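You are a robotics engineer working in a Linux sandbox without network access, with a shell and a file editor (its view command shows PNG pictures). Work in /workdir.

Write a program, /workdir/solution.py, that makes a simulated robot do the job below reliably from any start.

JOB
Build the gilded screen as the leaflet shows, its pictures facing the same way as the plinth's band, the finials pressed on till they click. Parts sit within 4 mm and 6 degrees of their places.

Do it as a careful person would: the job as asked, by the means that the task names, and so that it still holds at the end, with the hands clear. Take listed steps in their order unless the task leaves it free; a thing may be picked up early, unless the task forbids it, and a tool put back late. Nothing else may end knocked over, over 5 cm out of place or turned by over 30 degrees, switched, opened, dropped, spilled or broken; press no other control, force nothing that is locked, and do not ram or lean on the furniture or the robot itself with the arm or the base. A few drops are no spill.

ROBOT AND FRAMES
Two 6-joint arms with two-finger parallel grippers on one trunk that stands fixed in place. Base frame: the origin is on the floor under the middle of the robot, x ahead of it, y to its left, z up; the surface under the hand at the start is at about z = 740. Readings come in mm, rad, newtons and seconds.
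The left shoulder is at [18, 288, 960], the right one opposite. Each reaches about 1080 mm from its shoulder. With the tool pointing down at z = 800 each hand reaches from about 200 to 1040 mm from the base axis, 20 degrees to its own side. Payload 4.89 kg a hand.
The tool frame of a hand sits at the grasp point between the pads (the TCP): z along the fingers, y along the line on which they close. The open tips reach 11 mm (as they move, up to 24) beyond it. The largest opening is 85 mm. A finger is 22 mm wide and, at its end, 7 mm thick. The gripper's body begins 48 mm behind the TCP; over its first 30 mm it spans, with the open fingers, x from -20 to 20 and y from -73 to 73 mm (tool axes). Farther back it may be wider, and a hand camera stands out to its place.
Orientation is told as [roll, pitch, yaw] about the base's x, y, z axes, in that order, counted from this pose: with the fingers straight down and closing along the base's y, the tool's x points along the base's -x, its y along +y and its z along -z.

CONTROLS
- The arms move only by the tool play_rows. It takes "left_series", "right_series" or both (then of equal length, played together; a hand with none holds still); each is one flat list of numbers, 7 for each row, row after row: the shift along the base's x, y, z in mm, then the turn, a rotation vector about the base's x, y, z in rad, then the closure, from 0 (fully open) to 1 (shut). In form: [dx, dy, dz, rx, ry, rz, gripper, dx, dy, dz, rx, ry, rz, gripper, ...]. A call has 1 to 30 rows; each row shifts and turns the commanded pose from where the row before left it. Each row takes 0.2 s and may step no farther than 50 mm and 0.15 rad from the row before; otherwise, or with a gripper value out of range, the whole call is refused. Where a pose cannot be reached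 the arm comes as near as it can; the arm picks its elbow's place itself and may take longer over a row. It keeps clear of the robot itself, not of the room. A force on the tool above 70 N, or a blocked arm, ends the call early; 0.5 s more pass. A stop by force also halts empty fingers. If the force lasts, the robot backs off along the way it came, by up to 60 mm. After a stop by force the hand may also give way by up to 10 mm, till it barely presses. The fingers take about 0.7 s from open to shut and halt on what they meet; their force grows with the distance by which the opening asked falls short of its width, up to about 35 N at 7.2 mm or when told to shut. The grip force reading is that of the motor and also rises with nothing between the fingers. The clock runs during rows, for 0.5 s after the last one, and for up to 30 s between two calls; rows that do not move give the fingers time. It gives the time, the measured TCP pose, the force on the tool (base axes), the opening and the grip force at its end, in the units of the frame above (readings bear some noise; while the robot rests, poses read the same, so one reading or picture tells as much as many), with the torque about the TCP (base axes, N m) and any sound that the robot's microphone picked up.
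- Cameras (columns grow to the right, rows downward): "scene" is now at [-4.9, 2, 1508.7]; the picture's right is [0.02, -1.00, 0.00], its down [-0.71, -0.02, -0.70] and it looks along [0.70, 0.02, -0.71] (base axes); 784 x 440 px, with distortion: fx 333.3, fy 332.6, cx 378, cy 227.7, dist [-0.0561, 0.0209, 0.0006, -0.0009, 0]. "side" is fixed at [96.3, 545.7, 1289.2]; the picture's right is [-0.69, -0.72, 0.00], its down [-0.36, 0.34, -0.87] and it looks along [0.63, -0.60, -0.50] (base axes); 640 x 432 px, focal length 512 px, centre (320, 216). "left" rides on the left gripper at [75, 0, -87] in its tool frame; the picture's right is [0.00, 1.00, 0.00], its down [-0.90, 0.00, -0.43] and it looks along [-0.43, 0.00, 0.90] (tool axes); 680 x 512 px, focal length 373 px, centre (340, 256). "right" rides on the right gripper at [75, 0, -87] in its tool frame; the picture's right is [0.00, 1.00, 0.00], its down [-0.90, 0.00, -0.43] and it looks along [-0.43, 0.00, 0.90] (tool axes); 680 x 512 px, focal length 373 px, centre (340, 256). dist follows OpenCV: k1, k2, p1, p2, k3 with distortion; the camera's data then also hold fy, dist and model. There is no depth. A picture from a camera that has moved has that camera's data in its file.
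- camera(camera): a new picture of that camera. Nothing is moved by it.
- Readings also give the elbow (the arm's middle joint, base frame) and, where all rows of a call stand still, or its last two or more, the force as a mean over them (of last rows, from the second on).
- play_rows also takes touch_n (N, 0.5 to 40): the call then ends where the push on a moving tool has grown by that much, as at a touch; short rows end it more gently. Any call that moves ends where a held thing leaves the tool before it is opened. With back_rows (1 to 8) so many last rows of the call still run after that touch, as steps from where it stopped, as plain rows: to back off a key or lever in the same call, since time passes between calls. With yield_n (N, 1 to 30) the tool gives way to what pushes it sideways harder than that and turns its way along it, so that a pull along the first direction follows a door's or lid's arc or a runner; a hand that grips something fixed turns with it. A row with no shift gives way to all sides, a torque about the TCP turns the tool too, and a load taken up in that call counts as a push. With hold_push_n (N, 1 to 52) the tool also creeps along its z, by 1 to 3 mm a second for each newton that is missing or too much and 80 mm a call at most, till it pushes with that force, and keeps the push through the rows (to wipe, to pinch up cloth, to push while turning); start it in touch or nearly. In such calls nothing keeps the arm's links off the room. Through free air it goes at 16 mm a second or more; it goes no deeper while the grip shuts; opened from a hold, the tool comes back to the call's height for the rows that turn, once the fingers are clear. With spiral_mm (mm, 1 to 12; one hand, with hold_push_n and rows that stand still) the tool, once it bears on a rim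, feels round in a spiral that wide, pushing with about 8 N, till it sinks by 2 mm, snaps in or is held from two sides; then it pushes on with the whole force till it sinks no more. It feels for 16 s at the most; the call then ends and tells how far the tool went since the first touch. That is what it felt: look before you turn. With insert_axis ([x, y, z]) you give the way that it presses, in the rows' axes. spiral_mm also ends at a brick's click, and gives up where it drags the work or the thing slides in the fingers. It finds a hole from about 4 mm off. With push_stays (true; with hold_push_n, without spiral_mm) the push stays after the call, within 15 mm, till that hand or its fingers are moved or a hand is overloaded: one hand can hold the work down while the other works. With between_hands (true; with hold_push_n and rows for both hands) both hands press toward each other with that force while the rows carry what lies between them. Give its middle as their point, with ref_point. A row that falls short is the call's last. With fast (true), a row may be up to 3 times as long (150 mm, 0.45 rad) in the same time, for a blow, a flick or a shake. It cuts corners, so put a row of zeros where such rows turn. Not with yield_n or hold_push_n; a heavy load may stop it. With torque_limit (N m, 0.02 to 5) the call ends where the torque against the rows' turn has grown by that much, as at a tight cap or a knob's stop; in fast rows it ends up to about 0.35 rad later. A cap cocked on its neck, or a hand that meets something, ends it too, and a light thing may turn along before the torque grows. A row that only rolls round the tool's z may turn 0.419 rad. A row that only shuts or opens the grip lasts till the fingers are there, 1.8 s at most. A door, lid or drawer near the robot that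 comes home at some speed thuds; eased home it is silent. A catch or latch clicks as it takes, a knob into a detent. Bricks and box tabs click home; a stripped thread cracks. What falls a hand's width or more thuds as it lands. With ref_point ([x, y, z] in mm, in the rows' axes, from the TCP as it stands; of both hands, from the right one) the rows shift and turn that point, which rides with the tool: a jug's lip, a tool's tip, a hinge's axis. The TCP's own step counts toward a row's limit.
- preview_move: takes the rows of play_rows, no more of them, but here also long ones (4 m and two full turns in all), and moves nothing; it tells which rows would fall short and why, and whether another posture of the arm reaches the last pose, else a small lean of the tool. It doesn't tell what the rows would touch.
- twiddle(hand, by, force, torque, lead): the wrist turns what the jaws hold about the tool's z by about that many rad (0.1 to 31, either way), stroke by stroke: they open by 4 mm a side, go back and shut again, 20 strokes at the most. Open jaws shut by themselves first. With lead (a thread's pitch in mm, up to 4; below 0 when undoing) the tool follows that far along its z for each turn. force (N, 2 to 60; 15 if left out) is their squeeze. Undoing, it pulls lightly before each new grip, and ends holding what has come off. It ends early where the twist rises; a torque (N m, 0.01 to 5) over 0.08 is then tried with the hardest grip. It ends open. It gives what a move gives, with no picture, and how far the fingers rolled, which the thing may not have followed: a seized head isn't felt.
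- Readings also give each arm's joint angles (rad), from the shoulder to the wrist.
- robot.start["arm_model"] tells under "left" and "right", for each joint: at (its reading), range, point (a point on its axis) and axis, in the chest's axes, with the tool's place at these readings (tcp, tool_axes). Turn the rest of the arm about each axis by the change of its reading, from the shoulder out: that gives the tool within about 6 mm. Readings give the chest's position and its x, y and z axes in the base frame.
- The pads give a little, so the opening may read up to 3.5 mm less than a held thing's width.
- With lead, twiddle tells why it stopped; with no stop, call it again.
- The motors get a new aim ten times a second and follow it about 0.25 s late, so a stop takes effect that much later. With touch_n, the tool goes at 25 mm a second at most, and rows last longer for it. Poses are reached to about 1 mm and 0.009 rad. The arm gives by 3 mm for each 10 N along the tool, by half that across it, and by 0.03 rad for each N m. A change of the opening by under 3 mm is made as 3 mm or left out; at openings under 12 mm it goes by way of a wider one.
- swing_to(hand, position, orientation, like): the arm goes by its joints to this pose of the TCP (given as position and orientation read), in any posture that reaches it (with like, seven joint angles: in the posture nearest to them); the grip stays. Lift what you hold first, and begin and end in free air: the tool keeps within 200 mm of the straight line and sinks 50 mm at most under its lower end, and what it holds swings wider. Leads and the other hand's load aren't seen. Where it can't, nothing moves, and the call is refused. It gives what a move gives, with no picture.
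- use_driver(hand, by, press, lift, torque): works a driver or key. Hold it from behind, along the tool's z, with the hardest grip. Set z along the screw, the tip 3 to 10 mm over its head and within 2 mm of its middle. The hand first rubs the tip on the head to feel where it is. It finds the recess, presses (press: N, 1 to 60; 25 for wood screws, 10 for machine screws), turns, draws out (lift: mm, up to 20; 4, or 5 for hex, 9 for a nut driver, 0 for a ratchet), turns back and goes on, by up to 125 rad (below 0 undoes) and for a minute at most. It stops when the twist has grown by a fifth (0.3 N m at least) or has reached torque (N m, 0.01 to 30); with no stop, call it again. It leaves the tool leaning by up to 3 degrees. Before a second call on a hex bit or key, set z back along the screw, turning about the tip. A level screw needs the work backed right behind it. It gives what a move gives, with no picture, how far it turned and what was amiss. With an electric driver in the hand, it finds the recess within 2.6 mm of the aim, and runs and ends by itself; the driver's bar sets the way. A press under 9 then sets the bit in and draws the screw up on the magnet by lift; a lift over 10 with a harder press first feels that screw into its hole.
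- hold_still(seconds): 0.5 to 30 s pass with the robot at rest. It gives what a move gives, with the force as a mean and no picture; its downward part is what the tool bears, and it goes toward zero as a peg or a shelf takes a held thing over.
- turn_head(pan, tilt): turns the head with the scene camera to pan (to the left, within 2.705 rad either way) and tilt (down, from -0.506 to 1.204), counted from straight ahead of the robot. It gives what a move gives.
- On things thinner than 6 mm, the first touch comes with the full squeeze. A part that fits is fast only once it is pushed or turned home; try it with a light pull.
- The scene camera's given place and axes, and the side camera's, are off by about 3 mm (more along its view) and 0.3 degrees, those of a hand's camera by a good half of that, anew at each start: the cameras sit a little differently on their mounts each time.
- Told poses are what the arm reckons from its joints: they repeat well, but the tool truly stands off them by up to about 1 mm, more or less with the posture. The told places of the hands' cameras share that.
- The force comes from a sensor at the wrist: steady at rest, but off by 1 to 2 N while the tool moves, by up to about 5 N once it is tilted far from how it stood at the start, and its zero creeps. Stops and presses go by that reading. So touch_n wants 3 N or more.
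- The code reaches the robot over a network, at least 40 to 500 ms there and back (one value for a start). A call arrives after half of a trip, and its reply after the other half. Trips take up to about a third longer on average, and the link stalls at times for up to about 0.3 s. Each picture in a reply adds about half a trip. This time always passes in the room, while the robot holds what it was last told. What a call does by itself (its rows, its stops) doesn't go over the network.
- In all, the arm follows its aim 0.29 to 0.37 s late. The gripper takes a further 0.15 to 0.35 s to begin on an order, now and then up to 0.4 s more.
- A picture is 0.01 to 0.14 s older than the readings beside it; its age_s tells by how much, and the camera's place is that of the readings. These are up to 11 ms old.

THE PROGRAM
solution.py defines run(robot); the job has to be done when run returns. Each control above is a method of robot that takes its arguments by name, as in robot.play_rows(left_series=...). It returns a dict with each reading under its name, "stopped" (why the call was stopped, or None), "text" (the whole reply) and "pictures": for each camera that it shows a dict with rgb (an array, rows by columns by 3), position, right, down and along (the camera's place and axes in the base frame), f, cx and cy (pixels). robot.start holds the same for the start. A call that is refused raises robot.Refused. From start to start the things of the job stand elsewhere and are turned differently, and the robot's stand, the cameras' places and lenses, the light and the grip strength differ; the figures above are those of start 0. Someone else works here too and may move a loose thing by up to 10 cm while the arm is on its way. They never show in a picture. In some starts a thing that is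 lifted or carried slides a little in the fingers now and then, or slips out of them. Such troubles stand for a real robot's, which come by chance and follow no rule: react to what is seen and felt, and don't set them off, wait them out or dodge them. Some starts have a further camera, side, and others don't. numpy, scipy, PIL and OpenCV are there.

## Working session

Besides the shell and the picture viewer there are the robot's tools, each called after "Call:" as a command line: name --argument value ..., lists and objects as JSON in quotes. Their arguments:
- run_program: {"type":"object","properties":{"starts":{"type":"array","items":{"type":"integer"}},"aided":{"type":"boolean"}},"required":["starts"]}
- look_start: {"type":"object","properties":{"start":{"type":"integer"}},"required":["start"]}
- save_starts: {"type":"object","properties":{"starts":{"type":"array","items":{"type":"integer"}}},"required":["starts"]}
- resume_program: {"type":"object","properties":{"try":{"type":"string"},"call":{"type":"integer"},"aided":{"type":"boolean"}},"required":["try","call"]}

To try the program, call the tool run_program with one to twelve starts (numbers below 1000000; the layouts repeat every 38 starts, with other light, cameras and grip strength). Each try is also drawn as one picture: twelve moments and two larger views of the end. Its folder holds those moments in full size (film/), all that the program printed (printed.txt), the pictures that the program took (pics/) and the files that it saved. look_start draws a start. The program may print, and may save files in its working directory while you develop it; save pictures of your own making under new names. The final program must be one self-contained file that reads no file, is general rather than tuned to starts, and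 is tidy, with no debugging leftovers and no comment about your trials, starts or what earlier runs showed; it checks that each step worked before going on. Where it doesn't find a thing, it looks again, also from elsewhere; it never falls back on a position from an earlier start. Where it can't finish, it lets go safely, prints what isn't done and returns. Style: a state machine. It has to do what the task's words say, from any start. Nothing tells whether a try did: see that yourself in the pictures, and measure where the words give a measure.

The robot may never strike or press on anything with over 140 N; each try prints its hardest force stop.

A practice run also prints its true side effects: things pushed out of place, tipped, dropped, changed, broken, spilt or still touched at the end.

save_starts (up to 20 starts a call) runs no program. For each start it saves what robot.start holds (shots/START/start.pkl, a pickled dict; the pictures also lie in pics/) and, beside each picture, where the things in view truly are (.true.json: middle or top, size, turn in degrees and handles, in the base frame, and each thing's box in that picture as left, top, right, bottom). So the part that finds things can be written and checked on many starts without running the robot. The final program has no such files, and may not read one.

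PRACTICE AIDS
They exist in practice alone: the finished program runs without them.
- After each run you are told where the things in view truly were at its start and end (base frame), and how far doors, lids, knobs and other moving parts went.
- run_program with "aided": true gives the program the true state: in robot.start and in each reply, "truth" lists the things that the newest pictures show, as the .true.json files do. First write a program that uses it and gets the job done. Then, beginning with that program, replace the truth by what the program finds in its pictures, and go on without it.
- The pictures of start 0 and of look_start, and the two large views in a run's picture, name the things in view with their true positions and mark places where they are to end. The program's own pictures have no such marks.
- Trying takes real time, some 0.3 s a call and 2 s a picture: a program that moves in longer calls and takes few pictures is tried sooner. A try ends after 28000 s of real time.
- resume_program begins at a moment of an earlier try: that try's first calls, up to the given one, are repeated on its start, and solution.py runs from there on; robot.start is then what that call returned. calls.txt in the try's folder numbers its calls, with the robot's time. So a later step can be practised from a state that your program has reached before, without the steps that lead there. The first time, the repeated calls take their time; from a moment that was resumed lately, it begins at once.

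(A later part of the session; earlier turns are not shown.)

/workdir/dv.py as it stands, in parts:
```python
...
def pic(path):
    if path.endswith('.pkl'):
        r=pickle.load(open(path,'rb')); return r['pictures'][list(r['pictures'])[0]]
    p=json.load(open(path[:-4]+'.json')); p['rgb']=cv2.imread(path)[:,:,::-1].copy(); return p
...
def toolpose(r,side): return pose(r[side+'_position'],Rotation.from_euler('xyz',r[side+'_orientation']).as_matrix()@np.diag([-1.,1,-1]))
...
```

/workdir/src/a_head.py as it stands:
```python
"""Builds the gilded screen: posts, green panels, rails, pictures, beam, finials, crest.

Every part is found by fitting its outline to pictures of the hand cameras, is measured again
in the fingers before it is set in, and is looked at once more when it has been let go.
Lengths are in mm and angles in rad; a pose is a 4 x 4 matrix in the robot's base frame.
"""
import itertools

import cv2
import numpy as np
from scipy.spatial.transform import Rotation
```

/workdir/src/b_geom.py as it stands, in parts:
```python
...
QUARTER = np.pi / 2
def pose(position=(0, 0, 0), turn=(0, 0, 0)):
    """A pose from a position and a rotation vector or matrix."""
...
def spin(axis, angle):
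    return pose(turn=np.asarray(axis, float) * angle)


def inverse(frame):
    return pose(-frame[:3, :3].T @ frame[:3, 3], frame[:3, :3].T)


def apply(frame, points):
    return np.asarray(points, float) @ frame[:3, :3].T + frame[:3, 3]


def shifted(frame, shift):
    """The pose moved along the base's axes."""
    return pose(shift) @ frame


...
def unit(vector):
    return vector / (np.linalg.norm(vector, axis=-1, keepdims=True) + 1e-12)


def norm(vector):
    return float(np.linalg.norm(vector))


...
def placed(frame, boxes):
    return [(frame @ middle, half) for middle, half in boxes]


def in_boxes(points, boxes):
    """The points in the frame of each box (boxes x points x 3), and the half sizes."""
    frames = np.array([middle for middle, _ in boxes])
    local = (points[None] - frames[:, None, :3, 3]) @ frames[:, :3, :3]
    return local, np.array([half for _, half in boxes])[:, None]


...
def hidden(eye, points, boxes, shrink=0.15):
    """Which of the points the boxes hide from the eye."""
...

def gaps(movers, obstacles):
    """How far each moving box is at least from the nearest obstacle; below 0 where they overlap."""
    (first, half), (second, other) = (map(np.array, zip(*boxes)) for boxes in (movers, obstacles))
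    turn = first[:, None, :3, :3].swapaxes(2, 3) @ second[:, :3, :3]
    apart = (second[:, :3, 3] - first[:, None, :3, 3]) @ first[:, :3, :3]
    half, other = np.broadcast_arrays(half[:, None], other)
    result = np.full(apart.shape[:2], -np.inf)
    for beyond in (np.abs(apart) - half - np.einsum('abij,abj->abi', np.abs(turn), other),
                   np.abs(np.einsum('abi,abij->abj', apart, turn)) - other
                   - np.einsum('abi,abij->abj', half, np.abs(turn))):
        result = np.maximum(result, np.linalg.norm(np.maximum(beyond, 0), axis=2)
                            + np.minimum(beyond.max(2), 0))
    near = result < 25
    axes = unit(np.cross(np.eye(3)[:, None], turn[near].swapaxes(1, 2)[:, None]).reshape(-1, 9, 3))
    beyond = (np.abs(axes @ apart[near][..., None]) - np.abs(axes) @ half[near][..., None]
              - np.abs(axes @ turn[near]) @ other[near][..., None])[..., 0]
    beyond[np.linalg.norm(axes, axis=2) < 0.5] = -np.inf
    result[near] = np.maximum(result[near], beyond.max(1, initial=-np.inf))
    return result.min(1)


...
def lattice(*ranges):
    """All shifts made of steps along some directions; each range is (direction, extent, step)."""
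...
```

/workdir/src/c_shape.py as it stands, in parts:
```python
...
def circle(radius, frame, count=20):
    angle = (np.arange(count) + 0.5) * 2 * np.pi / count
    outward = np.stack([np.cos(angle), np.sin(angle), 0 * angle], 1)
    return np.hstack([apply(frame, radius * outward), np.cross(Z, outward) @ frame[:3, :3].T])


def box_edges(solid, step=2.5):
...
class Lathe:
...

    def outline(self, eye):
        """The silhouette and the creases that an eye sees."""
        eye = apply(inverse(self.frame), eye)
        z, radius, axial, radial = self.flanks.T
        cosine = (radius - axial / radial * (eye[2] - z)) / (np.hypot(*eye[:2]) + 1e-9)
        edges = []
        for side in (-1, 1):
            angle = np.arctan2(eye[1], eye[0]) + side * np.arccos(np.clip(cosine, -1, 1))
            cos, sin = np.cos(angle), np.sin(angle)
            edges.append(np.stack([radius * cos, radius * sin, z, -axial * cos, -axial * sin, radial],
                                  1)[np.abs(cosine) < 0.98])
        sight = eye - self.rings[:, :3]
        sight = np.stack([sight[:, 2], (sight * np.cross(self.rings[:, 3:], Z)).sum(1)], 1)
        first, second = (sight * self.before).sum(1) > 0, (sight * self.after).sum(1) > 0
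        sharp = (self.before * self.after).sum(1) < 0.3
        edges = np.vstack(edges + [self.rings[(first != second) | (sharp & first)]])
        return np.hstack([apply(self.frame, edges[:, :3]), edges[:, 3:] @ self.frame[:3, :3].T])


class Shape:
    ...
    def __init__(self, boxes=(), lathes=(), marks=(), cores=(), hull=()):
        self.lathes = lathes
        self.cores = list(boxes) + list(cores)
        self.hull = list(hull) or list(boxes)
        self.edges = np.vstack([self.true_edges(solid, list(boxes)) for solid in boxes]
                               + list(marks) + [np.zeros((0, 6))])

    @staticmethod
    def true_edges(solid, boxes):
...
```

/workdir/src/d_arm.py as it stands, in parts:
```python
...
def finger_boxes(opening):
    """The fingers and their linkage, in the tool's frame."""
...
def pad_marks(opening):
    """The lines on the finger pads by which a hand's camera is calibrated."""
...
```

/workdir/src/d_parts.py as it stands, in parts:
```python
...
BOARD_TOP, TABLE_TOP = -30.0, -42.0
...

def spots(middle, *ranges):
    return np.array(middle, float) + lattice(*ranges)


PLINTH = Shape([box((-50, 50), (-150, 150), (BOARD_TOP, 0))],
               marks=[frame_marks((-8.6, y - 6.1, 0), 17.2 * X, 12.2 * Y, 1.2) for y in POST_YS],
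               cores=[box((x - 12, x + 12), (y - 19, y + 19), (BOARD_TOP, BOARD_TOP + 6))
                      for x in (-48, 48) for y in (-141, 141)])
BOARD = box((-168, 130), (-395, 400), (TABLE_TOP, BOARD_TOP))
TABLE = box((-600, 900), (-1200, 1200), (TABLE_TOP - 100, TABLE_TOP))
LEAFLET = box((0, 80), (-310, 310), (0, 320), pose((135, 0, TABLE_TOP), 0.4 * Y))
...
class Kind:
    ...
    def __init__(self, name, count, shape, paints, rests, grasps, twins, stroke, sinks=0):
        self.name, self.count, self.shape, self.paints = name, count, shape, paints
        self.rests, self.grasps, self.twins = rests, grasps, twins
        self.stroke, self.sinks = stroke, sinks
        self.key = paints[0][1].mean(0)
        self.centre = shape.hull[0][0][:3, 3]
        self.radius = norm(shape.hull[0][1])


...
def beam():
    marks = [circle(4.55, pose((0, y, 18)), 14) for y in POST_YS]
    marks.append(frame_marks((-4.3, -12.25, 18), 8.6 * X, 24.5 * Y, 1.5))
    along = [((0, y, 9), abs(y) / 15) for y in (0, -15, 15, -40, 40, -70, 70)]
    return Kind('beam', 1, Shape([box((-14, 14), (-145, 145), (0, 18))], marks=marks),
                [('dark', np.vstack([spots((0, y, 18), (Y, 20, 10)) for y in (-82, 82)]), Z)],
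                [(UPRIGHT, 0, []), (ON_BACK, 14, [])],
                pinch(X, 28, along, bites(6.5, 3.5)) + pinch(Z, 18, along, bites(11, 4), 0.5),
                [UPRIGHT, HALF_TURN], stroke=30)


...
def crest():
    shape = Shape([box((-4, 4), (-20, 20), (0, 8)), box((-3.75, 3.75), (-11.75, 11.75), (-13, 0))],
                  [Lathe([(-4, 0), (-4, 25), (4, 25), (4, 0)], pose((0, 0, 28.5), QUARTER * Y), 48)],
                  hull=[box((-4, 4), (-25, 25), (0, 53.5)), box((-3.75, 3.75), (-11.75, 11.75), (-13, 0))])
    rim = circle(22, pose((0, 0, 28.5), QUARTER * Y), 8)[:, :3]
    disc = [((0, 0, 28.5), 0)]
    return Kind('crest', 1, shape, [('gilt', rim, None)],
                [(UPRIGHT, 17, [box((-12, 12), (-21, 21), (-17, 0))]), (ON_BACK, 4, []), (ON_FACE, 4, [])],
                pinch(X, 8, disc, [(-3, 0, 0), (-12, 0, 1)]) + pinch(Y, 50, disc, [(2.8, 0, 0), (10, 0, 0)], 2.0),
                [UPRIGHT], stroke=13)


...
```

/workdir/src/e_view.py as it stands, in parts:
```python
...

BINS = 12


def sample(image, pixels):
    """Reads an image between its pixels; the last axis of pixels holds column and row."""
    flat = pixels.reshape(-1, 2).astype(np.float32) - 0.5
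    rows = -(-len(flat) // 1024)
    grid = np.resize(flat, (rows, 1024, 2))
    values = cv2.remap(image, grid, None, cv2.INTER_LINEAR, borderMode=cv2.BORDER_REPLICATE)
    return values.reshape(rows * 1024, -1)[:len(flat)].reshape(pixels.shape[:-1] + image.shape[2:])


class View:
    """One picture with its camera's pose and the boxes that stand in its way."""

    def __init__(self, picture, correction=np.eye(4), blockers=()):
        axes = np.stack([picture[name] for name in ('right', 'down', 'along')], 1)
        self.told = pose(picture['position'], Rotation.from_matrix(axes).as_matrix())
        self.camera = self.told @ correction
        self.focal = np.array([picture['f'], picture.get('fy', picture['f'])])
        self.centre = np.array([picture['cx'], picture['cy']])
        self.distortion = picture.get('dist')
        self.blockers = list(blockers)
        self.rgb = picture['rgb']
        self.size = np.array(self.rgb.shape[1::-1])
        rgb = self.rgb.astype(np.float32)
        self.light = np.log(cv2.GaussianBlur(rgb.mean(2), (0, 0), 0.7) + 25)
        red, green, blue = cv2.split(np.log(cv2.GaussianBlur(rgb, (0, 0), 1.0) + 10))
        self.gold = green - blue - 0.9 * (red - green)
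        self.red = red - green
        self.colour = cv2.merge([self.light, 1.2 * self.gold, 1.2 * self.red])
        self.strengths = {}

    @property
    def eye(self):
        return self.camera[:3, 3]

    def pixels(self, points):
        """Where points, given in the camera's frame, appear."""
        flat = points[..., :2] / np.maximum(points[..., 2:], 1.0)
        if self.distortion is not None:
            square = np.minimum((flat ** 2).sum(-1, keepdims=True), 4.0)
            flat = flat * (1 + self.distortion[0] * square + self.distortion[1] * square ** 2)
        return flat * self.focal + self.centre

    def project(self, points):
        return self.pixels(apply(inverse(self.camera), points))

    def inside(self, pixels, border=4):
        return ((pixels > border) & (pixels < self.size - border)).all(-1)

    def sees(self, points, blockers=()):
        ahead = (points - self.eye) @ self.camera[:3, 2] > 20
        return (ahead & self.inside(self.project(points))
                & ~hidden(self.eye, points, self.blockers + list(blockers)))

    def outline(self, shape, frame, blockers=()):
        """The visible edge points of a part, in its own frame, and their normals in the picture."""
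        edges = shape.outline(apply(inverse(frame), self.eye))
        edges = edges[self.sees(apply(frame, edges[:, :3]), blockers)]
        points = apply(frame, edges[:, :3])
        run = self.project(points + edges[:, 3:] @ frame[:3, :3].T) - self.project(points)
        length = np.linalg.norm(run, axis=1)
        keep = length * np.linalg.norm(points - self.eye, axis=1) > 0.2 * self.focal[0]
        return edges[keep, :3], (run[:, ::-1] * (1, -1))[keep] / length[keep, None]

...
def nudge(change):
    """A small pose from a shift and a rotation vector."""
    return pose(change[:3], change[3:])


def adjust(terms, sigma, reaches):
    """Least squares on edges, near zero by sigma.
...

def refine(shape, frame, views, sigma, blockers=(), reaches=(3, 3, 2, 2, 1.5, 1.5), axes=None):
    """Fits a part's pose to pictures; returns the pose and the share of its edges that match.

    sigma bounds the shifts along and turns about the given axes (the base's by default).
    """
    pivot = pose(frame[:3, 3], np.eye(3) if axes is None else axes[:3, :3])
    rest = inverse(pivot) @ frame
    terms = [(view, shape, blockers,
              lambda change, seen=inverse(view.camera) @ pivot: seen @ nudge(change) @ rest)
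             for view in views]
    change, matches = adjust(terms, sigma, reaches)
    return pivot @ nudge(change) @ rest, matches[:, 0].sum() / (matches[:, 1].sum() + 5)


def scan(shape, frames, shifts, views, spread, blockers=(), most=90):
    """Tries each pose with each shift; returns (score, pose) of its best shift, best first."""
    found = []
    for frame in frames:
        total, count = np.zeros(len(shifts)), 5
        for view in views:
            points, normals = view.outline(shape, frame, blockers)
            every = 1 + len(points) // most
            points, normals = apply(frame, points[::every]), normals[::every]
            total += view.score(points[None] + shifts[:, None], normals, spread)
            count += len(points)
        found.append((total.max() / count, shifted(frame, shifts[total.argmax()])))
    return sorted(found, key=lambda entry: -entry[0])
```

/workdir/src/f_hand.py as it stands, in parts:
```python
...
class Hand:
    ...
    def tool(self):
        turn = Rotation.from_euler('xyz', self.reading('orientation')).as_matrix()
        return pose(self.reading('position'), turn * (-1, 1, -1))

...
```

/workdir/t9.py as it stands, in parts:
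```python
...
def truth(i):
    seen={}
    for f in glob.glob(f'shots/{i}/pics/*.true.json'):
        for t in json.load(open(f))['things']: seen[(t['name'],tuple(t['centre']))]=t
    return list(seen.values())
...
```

```bash
cd /workdir && python - <<'E'
p='/workdir/src/e_view.py'; s=open(p).read()
s=s.replace('''BINS = 12
''','''BINS = 12

# Each paint by its gold, red and light, counted from those of the bare board.
PAINTS = {
    'gilt': lambda gold, red, light: (gold > 0.16) & (red > -0.12) & (red < 0.5),
    'bright': lambda gold, red, light: ((gold > 0.16) | (gold > 0) & (light > 0.5)) & (red > -0.15),
    'dark': lambda gold, red, light: (gold < -0.05) & (red > -0.15) & (light < 0.3),
    'green': lambda gold, red, light: (gold > 0.12) & (red < -0.2),
    'red': lambda gold, red, light: (gold < 0.05) & (red > 0.5),
    'blue': lambda gold, red, light: (gold < -0.12) & (red < -0.35)}
''')
s=s.replace('''    def __init__(self, picture, correction=np.eye(4), blockers=()):''','''    def __init__(self, picture, correction=np.eye(4), blockers=(), neutral=(0.08, 0.08, 4.8)):''')
s=s.replace('''        self.gold = green - blue - 0.9 * (red - green)
        self.red = red - green
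        self.colour = cv2.merge([self.light, 1.2 * self.gold, 1.2 * self.red])
        self.strengths = {}
''','''        self.tint = cv2.merge([green - blue - 0.9 * (red - green), red - green, self.light])
        self.colour = self.tint * np.float32([1.2, 1.2, 1.0])
        self.neutral = neutral
        self.strengths = {}
''')
s=s.replace('''    def outline(self, shape, frame, blockers=()):
        """The visible''','''    def shows(self, paint, points):
        """Which of the points appear in this paint."""
        return PAINTS[paint](*(sample(self.tint, self.project(points)) - self.neutral).T)

    def outline(self, shape, frame, blockers=()):
        """The visible''')
open(p,'w').write(s)
p='/workdir/src/d_parts.py'; s=open(p).read()
s=s.replace("self.key = paints[0][1].mean(0)","self.key = paints[0][1][0]")
s=s.replace('''def spots(middle, *ranges):
    return np.array(middle, float) + lattice(*ranges)
''','''def spots(middle, *ranges):
    """Points on a lattice, the middle one first."""
    return np.array(middle, float) + sorted(lattice(*ranges), key=norm)
''')
s=s.replace("np.vstack([spots((0, y, 18), (Y, 20, 10)) for y in (-82, 82)]), Z)]","spots((0, 22, 9), (Y, 120, 8)), None)]")
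s=s.replace("rim = circle(22, pose((0, 0, 28.5), QUARTER * Y), 8)[:, :3]","rim = circle(23, pose((0, 0, 28.5), QUARTER * Y) @ spin(Z, 2.75), 8)[:, :3]")
open(p,'w').write(s)
p='/workdir/src/c_shape.py'; s=open(p).read()
s=s.replace('''    def outline(self, eye):
        """Points and directions''','''    def within(self, boxes):
        """The same shape, partly hidden by boxes that go with it."""
        shape = copy.copy(self)
        shape.cores = self.cores + boxes
        return shape

    def outline(self, eye):
        """Points and directions''')
open(p,'w').write(s)
p='/workdir/src/a_head.py'; s=open(p).read()
s=s.replace("import itertools","import copy\nimport enum\nimport itertools"); open(p,'w').write(s)
p='/workdir/src/b_geom.py'; s=open(p).read()
s=s.replace('''def gaps(movers''','''def in_sight(eye, point, radius, boxes):
    """Those boxes that may hide something within radius of a point."""
    if not boxes:
        return []
    count = int(norm(point - eye) / 20) + 2
    local, half = in_boxes(np.linspace(eye, point, count), boxes)
    near = (np.abs(local) - half).max(2).min(1) < radius + 10
    return [solid for solid, keep in zip(boxes, near) if keep]


def gaps(movers'''); open(p,'w').write(s)
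E
cat > src/g_scene.py <<'E'


# ------------------------------------------------------------------ finding things

def about(frame, point, turn):
    """The pose turned about one of its own points by a rotation vector in the base's axes."""
    pivot = pose(apply(frame, point))
    return pivot @ pose(turn=turn) @ inverse(pivot) @ frame


def calibrate(picture, tool, opening):
    """How a hand's camera sits off its told place, from the finger pads in its picture."""
    view, pads = View(picture), pad_marks(opening)
    right, down, along = view.told[:3, :3].T
    found = scan(pads, [tool], lattice((right, 6, 0.5), (down, 6, 0.5), (along, 9, 1)), [view], 1)[0][1]
    rough = pose(view.told[:3, :3].T @ (tool[:3, 3] - found[:3, 3]))
    change, _ = adjust([(view, pads, (), lambda x: inverse(view.told @ rough @ nudge(x)) @ tool)],
                       [3, 3, 3, 0.002, 0.002, 0.002], (3, 3, 2, 2, 1.5, 1.5))
    return rough @ nudge(change)


def find_plinth(view):
    """Where a picture from afar may show the plinth, the likeliest place first."""
    cells = np.array([650, 0, 740 - TABLE_TOP]) + lattice((X, 350, 5), (Y, 500, 5))
    cells = cells[view.sees(cells)]
    view.neutral = (0.08, 0.08, np.median(view.light) + 0.2)
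    share = np.mean([view.shows('dark', cells + shift) for shift in lattice((X, 25, 25), (Y, 25, 25))], 0)
    guesses = []
    for tile in tiles(cells[share > 0.4], 120):
        frames = [pose(tile.mean(0), yaw * Z) for yaw in np.arange(-1.56, 1.57, 0.06)]
        guesses.append(scan(PLINTH, frames, tile - tile.mean(0), [view], 1)[0][1])
    fits = [refine(PLINTH, guess, [view], [8, 8, 1, 1e-3, 1e-3, 0.05]) for guess in guesses]
    return sorted(fits, key=lambda fit: -fit[1])


def tiles(points, size):
    """The points, sorted into squares."""
    _, labels = np.unique(np.floor(points[:, :2] / size), axis=0, return_inverse=True)
    return [points[labels.ravel() == label] for label in range(labels.max(initial=-1) + 1)]


def best_views(views, shape, frame, solids, most):
    """The views that show the most of a shape."""
    points = apply(frame, np.vstack([box_edges(solid, 6)[::4, :3] for solid in shape.hull]))
    middle = points.mean(0)
    worth = [view.sees(points, solids).mean() ** 2 / norm(middle - view.eye) for view in views]
    return [views[i] for i in np.argsort(worth)[::-1][:most] if worth[i] > 0.2 * max(worth)]


def paint_share(kind, frame, views, solids):
    """The share of a part's faces that the views show in the right paint."""
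    right = seen = 0
    for view, (paint, points, normal) in itertools.product(views, kind.paints):
        points = apply(frame, points)
        keep = view.sees(points, solids)
        if normal is not None:
            keep &= unit(view.eye - points) @ (frame[:3, :3] @ normal) > 0.2
        if keep.any():
            right, seen = right + view.shows(paint, points[keep]).sum(), seen + keep.sum()
    return right / seen if seen else np.nan


def polish(kind, shape, frame, views, solids):
    """Fits a part that may lie somewhat off, tilted or higher than guessed."""
    step = min(3.5 / kind.radius, 0.15)
    for spread, size in ((3, 2.0), (2, 1.0), (2, 1.0)):
        turns = [0 * X] + [side * size * turn * axis for side in (-1, 1) for axis, turn in zip(
            frame[:3, :3].T, np.minimum(3.5 / np.linalg.norm(
                np.abs(1 - np.eye(3)) * kind.shape.hull[0][1], axis=1), 0.15))]
        frame = scan(shape, [about(frame, kind.centre, turn) for turn in turns],
                     lattice((X, 3 * size, 1.5 * size), (Y, 3 * size, 1.5 * size), (Z, 3 * size, 3 * size)),
                     views, spread, solids)[0][1]
    return fit(kind, shape, frame, views, solids, [3, 3, 3, 0.1, 0.1, 0.1])


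def fit(kind, shape, frame, views, solids, sigma, axes=None):
    return refine(shape, frame, views, sigma, solids, axes=axes, centre=kind.centre)


class Part:
    """A part and where it was last seen."""

    def __init__(self, kind, frame):
        self.kind, self.pose = kind, frame

    @property
    def hull(self):
        return placed(self.pose, self.kind.shape.hull)

    @property
    def centre(self):
        return apply(self.pose, self.kind.centre)


class Scene:
    """The jig, its holders and all parts that are not in a hand."""

    def __init__(self, jig):
        self.jig = jig
        self.holders = []
        self.parts = []

    def solids(self, *without):
        return (placed(self.jig, PLINTH.cores) + self.holders
                + [solid for part in self.parts if part not in without for solid in part.hull])

    def obstacles(self, *without):
        return self.solids(*without) + placed(self.jig, [BOARD, TABLE, LEAFLET])

    def ground(self, middle=(-40, 40, 0), reach=(260, 520)):
        """Points on which a part may rest: on the table, the board or the plinth."""
        flat = np.array(middle) * (1, 1, 0) + lattice((X, reach[0], 3), (Y, reach[1], 3))
        layers, free = [], np.ones(len(flat), bool)
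        for height, support in ((0, PLINTH.hull[0]), (BOARD_TOP, BOARD), (TABLE_TOP, TABLE)):
            beyond = (np.abs(flat - support[0][:3, 3]) - support[1])[:, :2].max(1)
            layers.append(flat[free & (beyond < 3)] + height * Z)
            free &= beyond > -3
        return apply(self.jig, np.vstack(layers))

    def guesses(self, kind, views, ground):
        """Rough poses, as (score, pose, shape, holder), wherever the views show the kind's paint."""
        solids, found = self.solids(), []
        for turn, height, holder in kind.rests:
            rest = shifted(turn, -apply(turn, kind.key))
            points = ground + (height - rest[2, 3]) * Z
            votes = np.array([view.shows(kind.paints[0][0], points) & view.sees(points) for view in views])
            enough = votes.sum(0) >= min(2, len(views))
            points, votes = points[enough], votes[:, enough]
            seen = np.array([view.sees(points, solids) for view in views])
            votes = (votes & seen).sum(0)
            points = points[(votes >= min(2, len(views))) & (votes >= 0.6 * seen.sum(0))]
            corners = apply(rest, np.vstack([box_edges(solid)[:, :3] for solid in kind.shape.hull]))
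            count = int(np.hypot(*corners[:, :2].T).max() * 2 * np.pi / 8) + 1
            shape = kind.shape.within(holder)
            for tile in tiles(points, 45):
                if len(tile) < 3:
                    continue
                middle = tile.mean(0)
                frames = [pose(middle, yaw * Z) @ rest for yaw in np.arange(count) * 2 * np.pi / count]
                near = best_views(views, shape, frames[0], solids, 3)
                found += [(score, frame, shape, holder)
                          for score, frame in scan(shape, frames, tile - middle, near, 3, solids, 50)[:2]]
        return sorted(found, key=lambda guess: -guess[0])

    def search(self, kind, views, ground):
        """Adds the parts of one kind that the views show and that are not known yet."""
        fits = []
        for score, frame, shape, holder in self.guesses(kind, views, ground)[:30]:
            near = best_views(views, shape, frame, self.solids(), 4)
            frame, quality = polish(kind, shape, frame, near, self.solids())
            fits.append((quality, paint_share(kind, frame, near, self.solids()), score, frame, holder))
        return sorted(fits, key=lambda f: -f[0])
E
python - <<'E'
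p='/workdir/src/e_view.py'; s=open(p).read()
s=s.replace("def refine(shape, frame, views, sigma, blockers=(), reaches=(3, 3, 2, 2, 1.5, 1.5), axes=None):","def refine(shape, frame, views, sigma, blockers=(), axes=None, centre=(0, 0, 0),\n           reaches=(3, 3, 2, 2, 1.5, 1.5)):")
s=s.replace("pivot = pose(frame[:3, 3], np.eye(3)","pivot = pose(apply(frame, centre), np.eye(3)")
s=s.replace('''    terms = [(view, shape, blockers,
              lambda''','''    terms = [(view, shape, in_sight(view.eye, pivot[:3, 3], shape.reach, blockers),
              lambda''')
s=s.replace('''    found = []
    for frame in frames:
        total, count = np.zeros(len(shifts)), 5
        for view in views:
            points, normals = view.outline(shape, frame, blockers)''','''    found = []
    in_way = [in_sight(view.eye, frames[0][:3, 3], shape.reach, blockers) for view in views]
    for frame in frames:
        total, count = np.zeros(len(shifts)), 5
        for view, solids in zip(views, in_way):
            points, normals = view.outline(shape, frame, solids)''')
s=s.replace('''        ahead = (points - self.eye) @ self.camera[:3, 2] > 20
        return (ahead & self.inside(self.project(points))
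                & ~hidden(self.eye, points, self.blockers + list(blockers)))
''','''        local = apply(inverse(self.camera), points)
        pixels = self.pixels(local)
        seen = (local[:, 2] > 20) & self.inside(pixels)
        columns, rows = pixels[seen].astype(int).T
        seen[seen] = local[seen, 2] < self.fingers[rows // 2, columns // 2]
        seen[seen] = ~hidden(self.eye, points[seen], self.blockers + list(blockers))
        return seen
''')
s=s.replace("blockers=(), neutral=(0.08, 0.08, 4.8)):","fingers=(), blockers=(), neutral=(0.08, 0.08, 4.8)):")
s=s.replace('''        self.strengths = {}

    @property''','''        self.strengths = {}
        self.fingers = self.depths(fingers)

    def depths(self, boxes):
        """For every second pixel: how deep in the picture the nearest of the boxes lies."""
        grid = np.stack(np.meshgrid(*(np.arange(1, size + 1, 2) for size in self.size)), -1)
        rays = np.dstack([(grid - self.centre) / self.focal, np.ones(grid.shape[:2])]).astype(np.float32)
        depth = np.full(grid.shape[:2], np.inf)
        for middle, half in boxes:
            camera = (inverse(middle) @ self.camera).astype(np.float32)
            ray = rays @ camera[:3, :3].T + 1e-9
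            low, high = (-half - camera[:3, 3]) / ray, (half - camera[:3, 3]) / ray
            enter, leave = np.minimum(low, high).max(2), np.maximum(low, high).min(2)
            depth = np.where((0 < enter) & (enter < leave), np.minimum(depth, enter + 0.3), depth)
        return depth

    @property''')
open(p,'w').write(s)
p='/workdir/src/c_shape.py'; s=open(p).read()
s=s.replace('''                               + list(marks) + [np.zeros((0, 6))])
''','''                               + list(marks) + [np.zeros((0, 6))])
        self.reach = max((norm(middle[:3, 3]) + norm(half) for middle, half in self.hull), default=0)
''')
open(p,'w').write(s)
E
cat > t14.py <<'E'
from dv import *
from t9 import truth
MOUNT=None
def load(s):
    global MOUNT
    st=pickle.load(open(f'shots/{s}/start.pkl','rb')); cor={}
    for side in('left','right'):
        cor[side]=calibrate(st['pictures'][side],toolpose(st,side),st[side+'_width'])
        MOUNT=inverse(toolpose(st,side))@View(st['pictures'][side]).told
    vs=[]
    for f in sorted(glob.glob(f'runs/006_start{s}/pics/*.png')):
        if '000_' in f or 'scene' in f: continue
        p=pic(f); side=f.split('_')[-1][:-4]; T=View(p).told@inverse(MOUNT)
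        v=View(p,cor[side],placed(T,finger_boxes(85))); v.side=side; vs.append(v)
    T=truth(s); o=np.array([t for t in T if t['name']=='sun crest'][0]['centre'])-[639,-390,789]+[714,-45,782]
    jig,q=refine(PLINTH,pose(o),vs,[5,5,2,.003,.003,.02])
    pts=apply(jig,spots((-110,0,BOARD_TOP),(X,40,10),(Y,380,10)))
    for side in cor:
        m=[np.median(sample(v.tint,v.project(pts[v.sees(pts)])),0) for v in vs if v.side==side and v.sees(pts).sum()>30]
        for v in vs:
            if v.side==side: v.neutral=np.median(m,0)
    return vs,jig,q,o,T,m
if __name__=='__main__':
    bad=0
    for s in range(38):
        st=pickle.load(open(f'shots/{s}/start.pkl','rb')); T=truth(s); o=np.array([t for t in T if t['name']=='sun crest'][0]['centre'])-[639,-390,789]+[714,-45,782]
        t=time.time(); f=find_plinth(View(st['pictures']['scene']))
        print(s,[(np.round(a[:2,3]-o[:2]).tolist(),round(np.degrees(np.arctan2(a[1,0],a[0,0]))),round(float(q),2)) for a,q in f[:2]],len(f),round(time.time()-t,1))
E
python t14.py
```

```text
0 [([-0.0, 3.0], -1, 0.82), ([-0.0, 3.0], -1, 0.82)] 36 2.9
1 [([4.0, -7.0], 0, 0.88), ([4.0, -7.0], 0, 0.88)] 45 4.4
2 [([3.0, 6.0], 0, 0.86), ([5.0, -77.0], 0, 0.66)] 47 4.1
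3 [([-0.0, 5.0], 0, 0.81), ([-1.0, 5.0], 1, 0.81)] 19 1.5
4 [([-12.0, 4.0], 0, 0.79), ([-14.0, -78.0], 0, 0.65)] 28 2.2
5 [([1.0, 1.0], 0, 0.88), ([1.0, -81.0], 0, 0.63)] 39 4.0
6 [([-3.0, -1.0], 0, 0.84), ([-6.0, -83.0], -1, 0.61)] 21 1.8
7 [([-2.0, -1.0], 0, 0.88), ([-2.0, -1.0], 0, 0.88)] 52 5.7
8 [([3.0, 4.0], 0, 0.89), ([2.0, 15.0], 0, 0.58)] 33 3.0
9 [([-3.0, -4.0], 0, 0.88), ([-4.0, 78.0], 0, 0.58)] 21 1.7
10 [([-5.0, -2.0], -1, 0.88), ([-6.0, -13.0], -1, 0.57)] 32 2.6
11 [([6.0, -3.0], 0, 0.89), ([6.0, -86.0], 0, 0.64)] 30 2.5
12 [([3.0, 4.0], 0, 0.89), ([3.0, 86.0], 0, 0.57)] 31 2.6
13 [([-1.0, -1.0], 0, 0.83), ([-2.0, -83.0], 0, 0.61)] 44 4.3
14 [([0.0, -9.0], 0, 0.88), ([0.0, -91.0], 0, 0.66)] 16 1.1
15 [([11.0, -3.0], 0, 0.88), ([11.0, -3.0], 0, 0.88)] 34 3.5
16 [([8.0, 2.0], 0, 0.81), ([8.0, 2.0], 0, 0.81)] 44 4.5
17 [([-7.0, -1.0], 0, 0.77), ([-9.0, -83.0], 0, 0.59)] 21 1.9
18 [([1.0, 1.0], 0, 0.88), ([2.0, -81.0], 0, 0.61)] 32 2.8
19 [([1.0, 2.0], 0, 0.89), ([1.0, 2.0], 0, 0.89)] 25 2.3
20 [([3.0, -5.0], -1, 0.9), ([3.0, -5.0], -1, 0.9)] 23 2.0
21 [([8.0, 4.0], 0, 0.86), ([9.0, -78.0], 1, 0.63)] 24 2.4
22 [([-6.0, -2.0], 0, 0.76), ([-8.0, -83.0], -1, 0.61)] 26 1.9
23 [([-4.0, 4.0], 0, 0.83), ([-6.0, -78.0], -1, 0.61)] 20 1.6
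24 [([-3.0, -2.0], 0, 0.9), ([-5.0, -85.0], -1, 0.64)] 34 3.6
25 [([0.0, -6.0], 0, 0.89), ([0.0, -6.0], 0, 0.89)] 36 3.2
26 [([8.0, 3.0], 0, 0.87), ([8.0, -80.0], 0, 0.61)] 20 1.8
27 [([1.0, 4.0], 0, 0.9), ([1.0, -78.0], 0, 0.66)] 23 1.9
28 [([2.0, 5.0], 0, 0.9), ([1.0, -78.0], 0, 0.68)] 39 4.0
29 [([2.0, 2.0], 0, 0.87), ([2.0, 2.0], 0, 0.87)] 48 4.3
30 [([6.0, -3.0], 0, 0.86), ([5.0, -86.0], -1, 0.63)] 24 2.0
31 [([4.0, 2.0], 0, 0.85), ([4.0, -80.0], 0, 0.66)] 36 3.9
32 [([1.0, -2.0], 0, 0.89), ([0.0, -85.0], -1, 0.67)] 18 1.8
33 [([-2.0, 3.0], 0, 0.89), ([-2.0, -79.0], 1, 0.62)] 36 3.8
34 [([-12.0, 1.0], 0, 0.82), ([-13.0, -11.0], -1, 0.54)] 42 3.8
35 [([1.0, 7.0], 0, 0.9), ([1.0, 89.0], 0, 0.65)] 38 3.6
36 [([-4.0, -4.0], 0, 0.83), ([-5.0, -86.0], 0, 0.55)] 42 4.3
37 [([-6.0, -4.0], 0, 0.82), ([-7.0, -86.0], 0, 0.64)] 30 2.9
```

```bash
cd /workdir && cat > t15.py <<'E'
from t14 import *
NM={'grooved post':'post','short green panel':'green panel','gilded rail':'rail','top beam':'beam','sun crest':'crest','acorn finial':'finial'}
MID={'post':70,'crest':20,'finial':17.5}
def go(s):
    vs,jig,q,o,T,m=load(s); sc=Scene(jig); g=sc.ground()
    out=[f'start {s} jig {np.round(jig[:3,3]-o,1)} q {q:.2f} light {np.round(np.array(m)[:,2],2)}']
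    for k in KINDS:
        t=time.time(); fits=sc.search(k,vs,g); tr=np.array([t['centre'] for t in T if NM.get(t['name'],t['name'])==k.name]+[[0,0,0]])
        line=[]; rej=[]
        for q,p,score,f,holder in fits:
            part=Part(k,f)
            if gaps(part.hull[:1],[h for x in sc.parts for h in x.hull]+placed(jig,PLINTH.hull)).min()<-3: continue
            c=apply(f,(0,0,MID.get(k.name,k.centre[2]))); d=np.linalg.norm(tr-c,axis=1).min()
            txt=f'q{q:.2f} p{p:.2f} s{score:.2f} d{d:.1f}'
            if sum(x.kind is k for x in sc.parts)<k.count and p>0.5 and q>0.3:
                sc.parts.append(part); sc.holders+=placed(f,holder); line.append(txt)
            elif p>0.3: rej.append(txt)
        out.append(f' {k.name[:5]} {time.time()-t:.0f}s '+' | '.join(line)+'  REJ '+' | '.join(rej[:1]))
    pickle.dump((jig,[(p.kind.name,p.pose) for p in sc.parts]),open(f'v/found{s}.pkl','wb'))
    return '\n'.join(out)
if __name__=='__main__':
    from multiprocessing import Pool
    cv2.setNumThreads(1)
    for o in Pool(2).imap(go,[int(a) for a in sys.argv[1:]]): print(o)
E
OMP_NUM_THREADS=1 python t15.py 13 4
```

```text
start 13 jig [ 1.5  0.5 -0.7] q 0.76 light [4.8  4.86 4.88 4.78]
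 post 31s q0.67 p1.00 s0.82 d0.9 | q0.66 p1.00 s0.81 d0.8 | q0.65 p1.00 s0.85 d0.8 | q0.45 p0.56 s0.65 d509.5  REJ q0.29 p0.32 s0.53 d116.6
 crest 7s q0.53 p0.81 s0.78 d1.2  REJ q0.50 p0.67 s0.63 d785.2
 green 2s q0.70 p0.80 s0.85 d2.2  REJ 
 olive 7s q0.42 p0.93 s0.67 d470.8  REJ q0.41 p0.31 s0.53 d657.4
 lily  3s q0.51 p1.00 s0.88 d1.2  REJ 
 star  0s   REJ 
 beam 39s q0.71 p1.00 s0.63 d1.5  REJ q0.53 p0.86 s0.59 d399.9
 rail 3s q0.77 p0.93 s0.76 d1.0  REJ q0.62 p0.40 s0.77 d2.0
 finia 3s q0.72 p1.00 s0.72 d114.6 | q0.68 p1.00 s0.78 d41.5 | q0.66 p1.00 s0.80 d1.3 | q0.64 p1.00 s0.65 d272.6  REJ q0.39 p0.36 s0.62 d182.8
start 4 jig [-0.6 -0.4  0.2] q 0.67 light [4.75 4.73 4.74 4.68]
 post 36s q0.78 p1.00 s0.86 d1.1 | q0.76 p1.00 s0.87 d0.8 | q0.75 p1.00 s0.80 d0.9 | q0.45 p0.52 s0.69 d508.7  REJ q0.45 p0.31 s0.68 d563.5
 crest 8s q0.56 p0.69 s0.79 d2.4  REJ 
 green 1s q0.64 p0.75 s0.87 d1.3  REJ q0.27 p0.40 s0.47 d776.2
 olive 7s q0.47 p0.67 s0.71 d465.2  REJ q0.26 p0.47 s0.60 d554.8
 lily  3s q0.60 p1.00 s0.89 d2.7  REJ 
 star  0s   REJ 
 beam 43s q0.65 p1.00 s0.73 d1.8  REJ q0.41 p0.78 s0.59 d368.1
 rail 4s q0.70 p0.63 s0.84 d2.2 | q0.66 p1.00 s0.62 d2.5  REJ q0.71 p0.37 s0.81 d1.9
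 finia 3s q0.77 p1.00 s0.74 d1.8 | q0.75 p1.00 s0.78 d229.7 | q0.67 p1.00 s0.60 d136.4 | q0.66 p1.00 s0.83 d244.9  REJ 
```

```bash
cd /workdir && cat > t16.py <<'E'
from t15 import *
S={}
def tp(t,k):
    f=pose(t['centre'],Z*np.radians(t['yaw']+90)); return f@pose((0,0,-MID.get(k.name,k.centre[2])))
K={k.name:k for k in KINDS}
for s in (1,4,7,10,13,20,25,37,2,3,5,6):
    vs,jig,q,o,T,m=load(s); sc=Scene(jig)
    for t in T:
        k=K[NM.get(t['name'],t['name'])]
        if k is FINIAL: continue
        p=Part(k,tp(t,k)); p.tilt=t['tilt']; sc.parts.append(p); sc.holders+=placed(p.pose,k.rests[0][2])
    for p in sc.parts:
        if p.tilt: continue
        for v in vs:
            for j,(paint,pts,n) in enumerate(p.kind.paints):
                w=apply(p.pose,pts); keep=v.sees(w,sc.solids(p))
                if n is not None: keep&=unit(v.eye-w)@(p.pose[:3,:3]@n)>0.2
                if keep.any(): S.setdefault((p.kind.name,min(j,1)),[]).append(np.c_[sample(v.tint,v.project(w[keep]))-v.neutral,v.shows(paint,w[keep])])
    for v in vs:
        for nm,pts in(('table',spots((-200,0,TABLE_TOP),(X,15,10),(Y,380,20))),('table2',spots((180,330,TABLE_TOP),(X,30,10),(Y,60,20))),('board',spots((-110,0,BOARD_TOP),(X,40,20),(Y,380,20))),('rack',spots((67,250,-4),(Y,80,10))),('plinth',spots((-25,0,0),(Y,130,20)))):
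            w=apply(jig,pts); keep=v.sees(w,sc.solids())
            if keep.any(): S.setdefault((nm,0),[]).append(np.c_[sample(v.tint,v.project(w[keep]))-v.neutral,v.shows('dark',w[keep])])
for k,v in S.items():
    v=np.vstack(v); print(k,len(v),*[np.round(np.percentile(v[:,j],[3,15,50,85,97]),2) for j in range(3)],round(v[:,3].mean(),2))
E
python t16.py
```

```text
('post', 1) 1067 [0.17 0.2  0.23 0.31 0.34] [0.18 0.19 0.21 0.23 0.25] [-0.39 -0.33 -0.23 -0.13 -0.06] 0.99
('post', 0) 384 [0.37 0.41 0.44 0.47 0.5 ] [0.16 0.18 0.21 0.23 0.25] [-0.65 -0.6  -0.52 -0.41 -0.33] 1.0
('green panel', 0) 706 [0.28 0.38 0.5  0.56 0.59] [-0.57 -0.53 -0.45 -0.24 -0.08] [-1.   -0.9  -0.79 -0.67 -0.55] 0.89
('rail', 0) 556 [0.09 0.11 0.19 0.3  0.33] [-0.08  0.02  0.05  0.08  0.13] [-0.01  0.23  0.36  0.49  0.68] 0.6
('lily panel', 0) 1080 [-0.81 -0.77 -0.56 -0.45 -0.28] [0.59 0.75 0.84 1.09 1.14] [-0.78 -0.74 -0.67 -0.6  -0.54] 0.98
('olive panel', 0) 475 [0.3  0.32 0.34 0.36 0.38] [0.2  0.22 0.23 0.24 0.24] [-0.42 -0.35 -0.26 -0.19 -0.13] 1.0
('star panel', 0) 1440 [-0.38 -0.36 -0.32 -0.23 -0.13] [-0.59 -0.53 -0.23 -0.12 -0.01] [-0.81 -0.74 -0.63 -0.52 -0.3 ] 0.31
('beam', 0) 919 [-0.18 -0.15 -0.13 -0.12 -0.1 ] [-0.01  0.04  0.08  0.13  0.21] [-1.29 -0.54 -0.24 -0.11 -0.05] 0.99
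('crest', 0) 384 [-0.02  0.1   0.29  0.34  0.38] [-0.06  0.09  0.18  0.25  0.39] [-0.52 -0.36 -0.25  0.09  0.65] 0.77
('table', 0) 6368 [0.03 0.04 0.06 0.08 0.11] [0.12 0.13 0.15 0.16 0.17] [-0.28 -0.14 -0.02  0.09  0.16] 0.0
('table2', 0) 1296 [0.06 0.08 0.09 0.1  0.12] [0.15 0.16 0.17 0.17 0.18] [-0.39 -0.26 -0.17 -0.09 -0.01] 0.0
('board', 0) 8710 [-0.02 -0.01  0.    0.01  0.04] [-0.01 -0.01  0.    0.01  0.03] [-0.27 -0.13 -0.02  0.07  0.13] 0.0
('rack', 0) 418 [0.02 0.07 0.09 0.11 0.13] [0.02 0.05 0.06 0.06 0.07] [-0.34  0.02  0.11  0.21  0.28] 0.0
('plinth', 0) 920 [-0.15 -0.14 -0.12 -0.09 -0.07] [0.02 0.07 0.15 0.23 0.26] [-0.34 -0.28 -0.17 -0.02  0.04] 1.0
```

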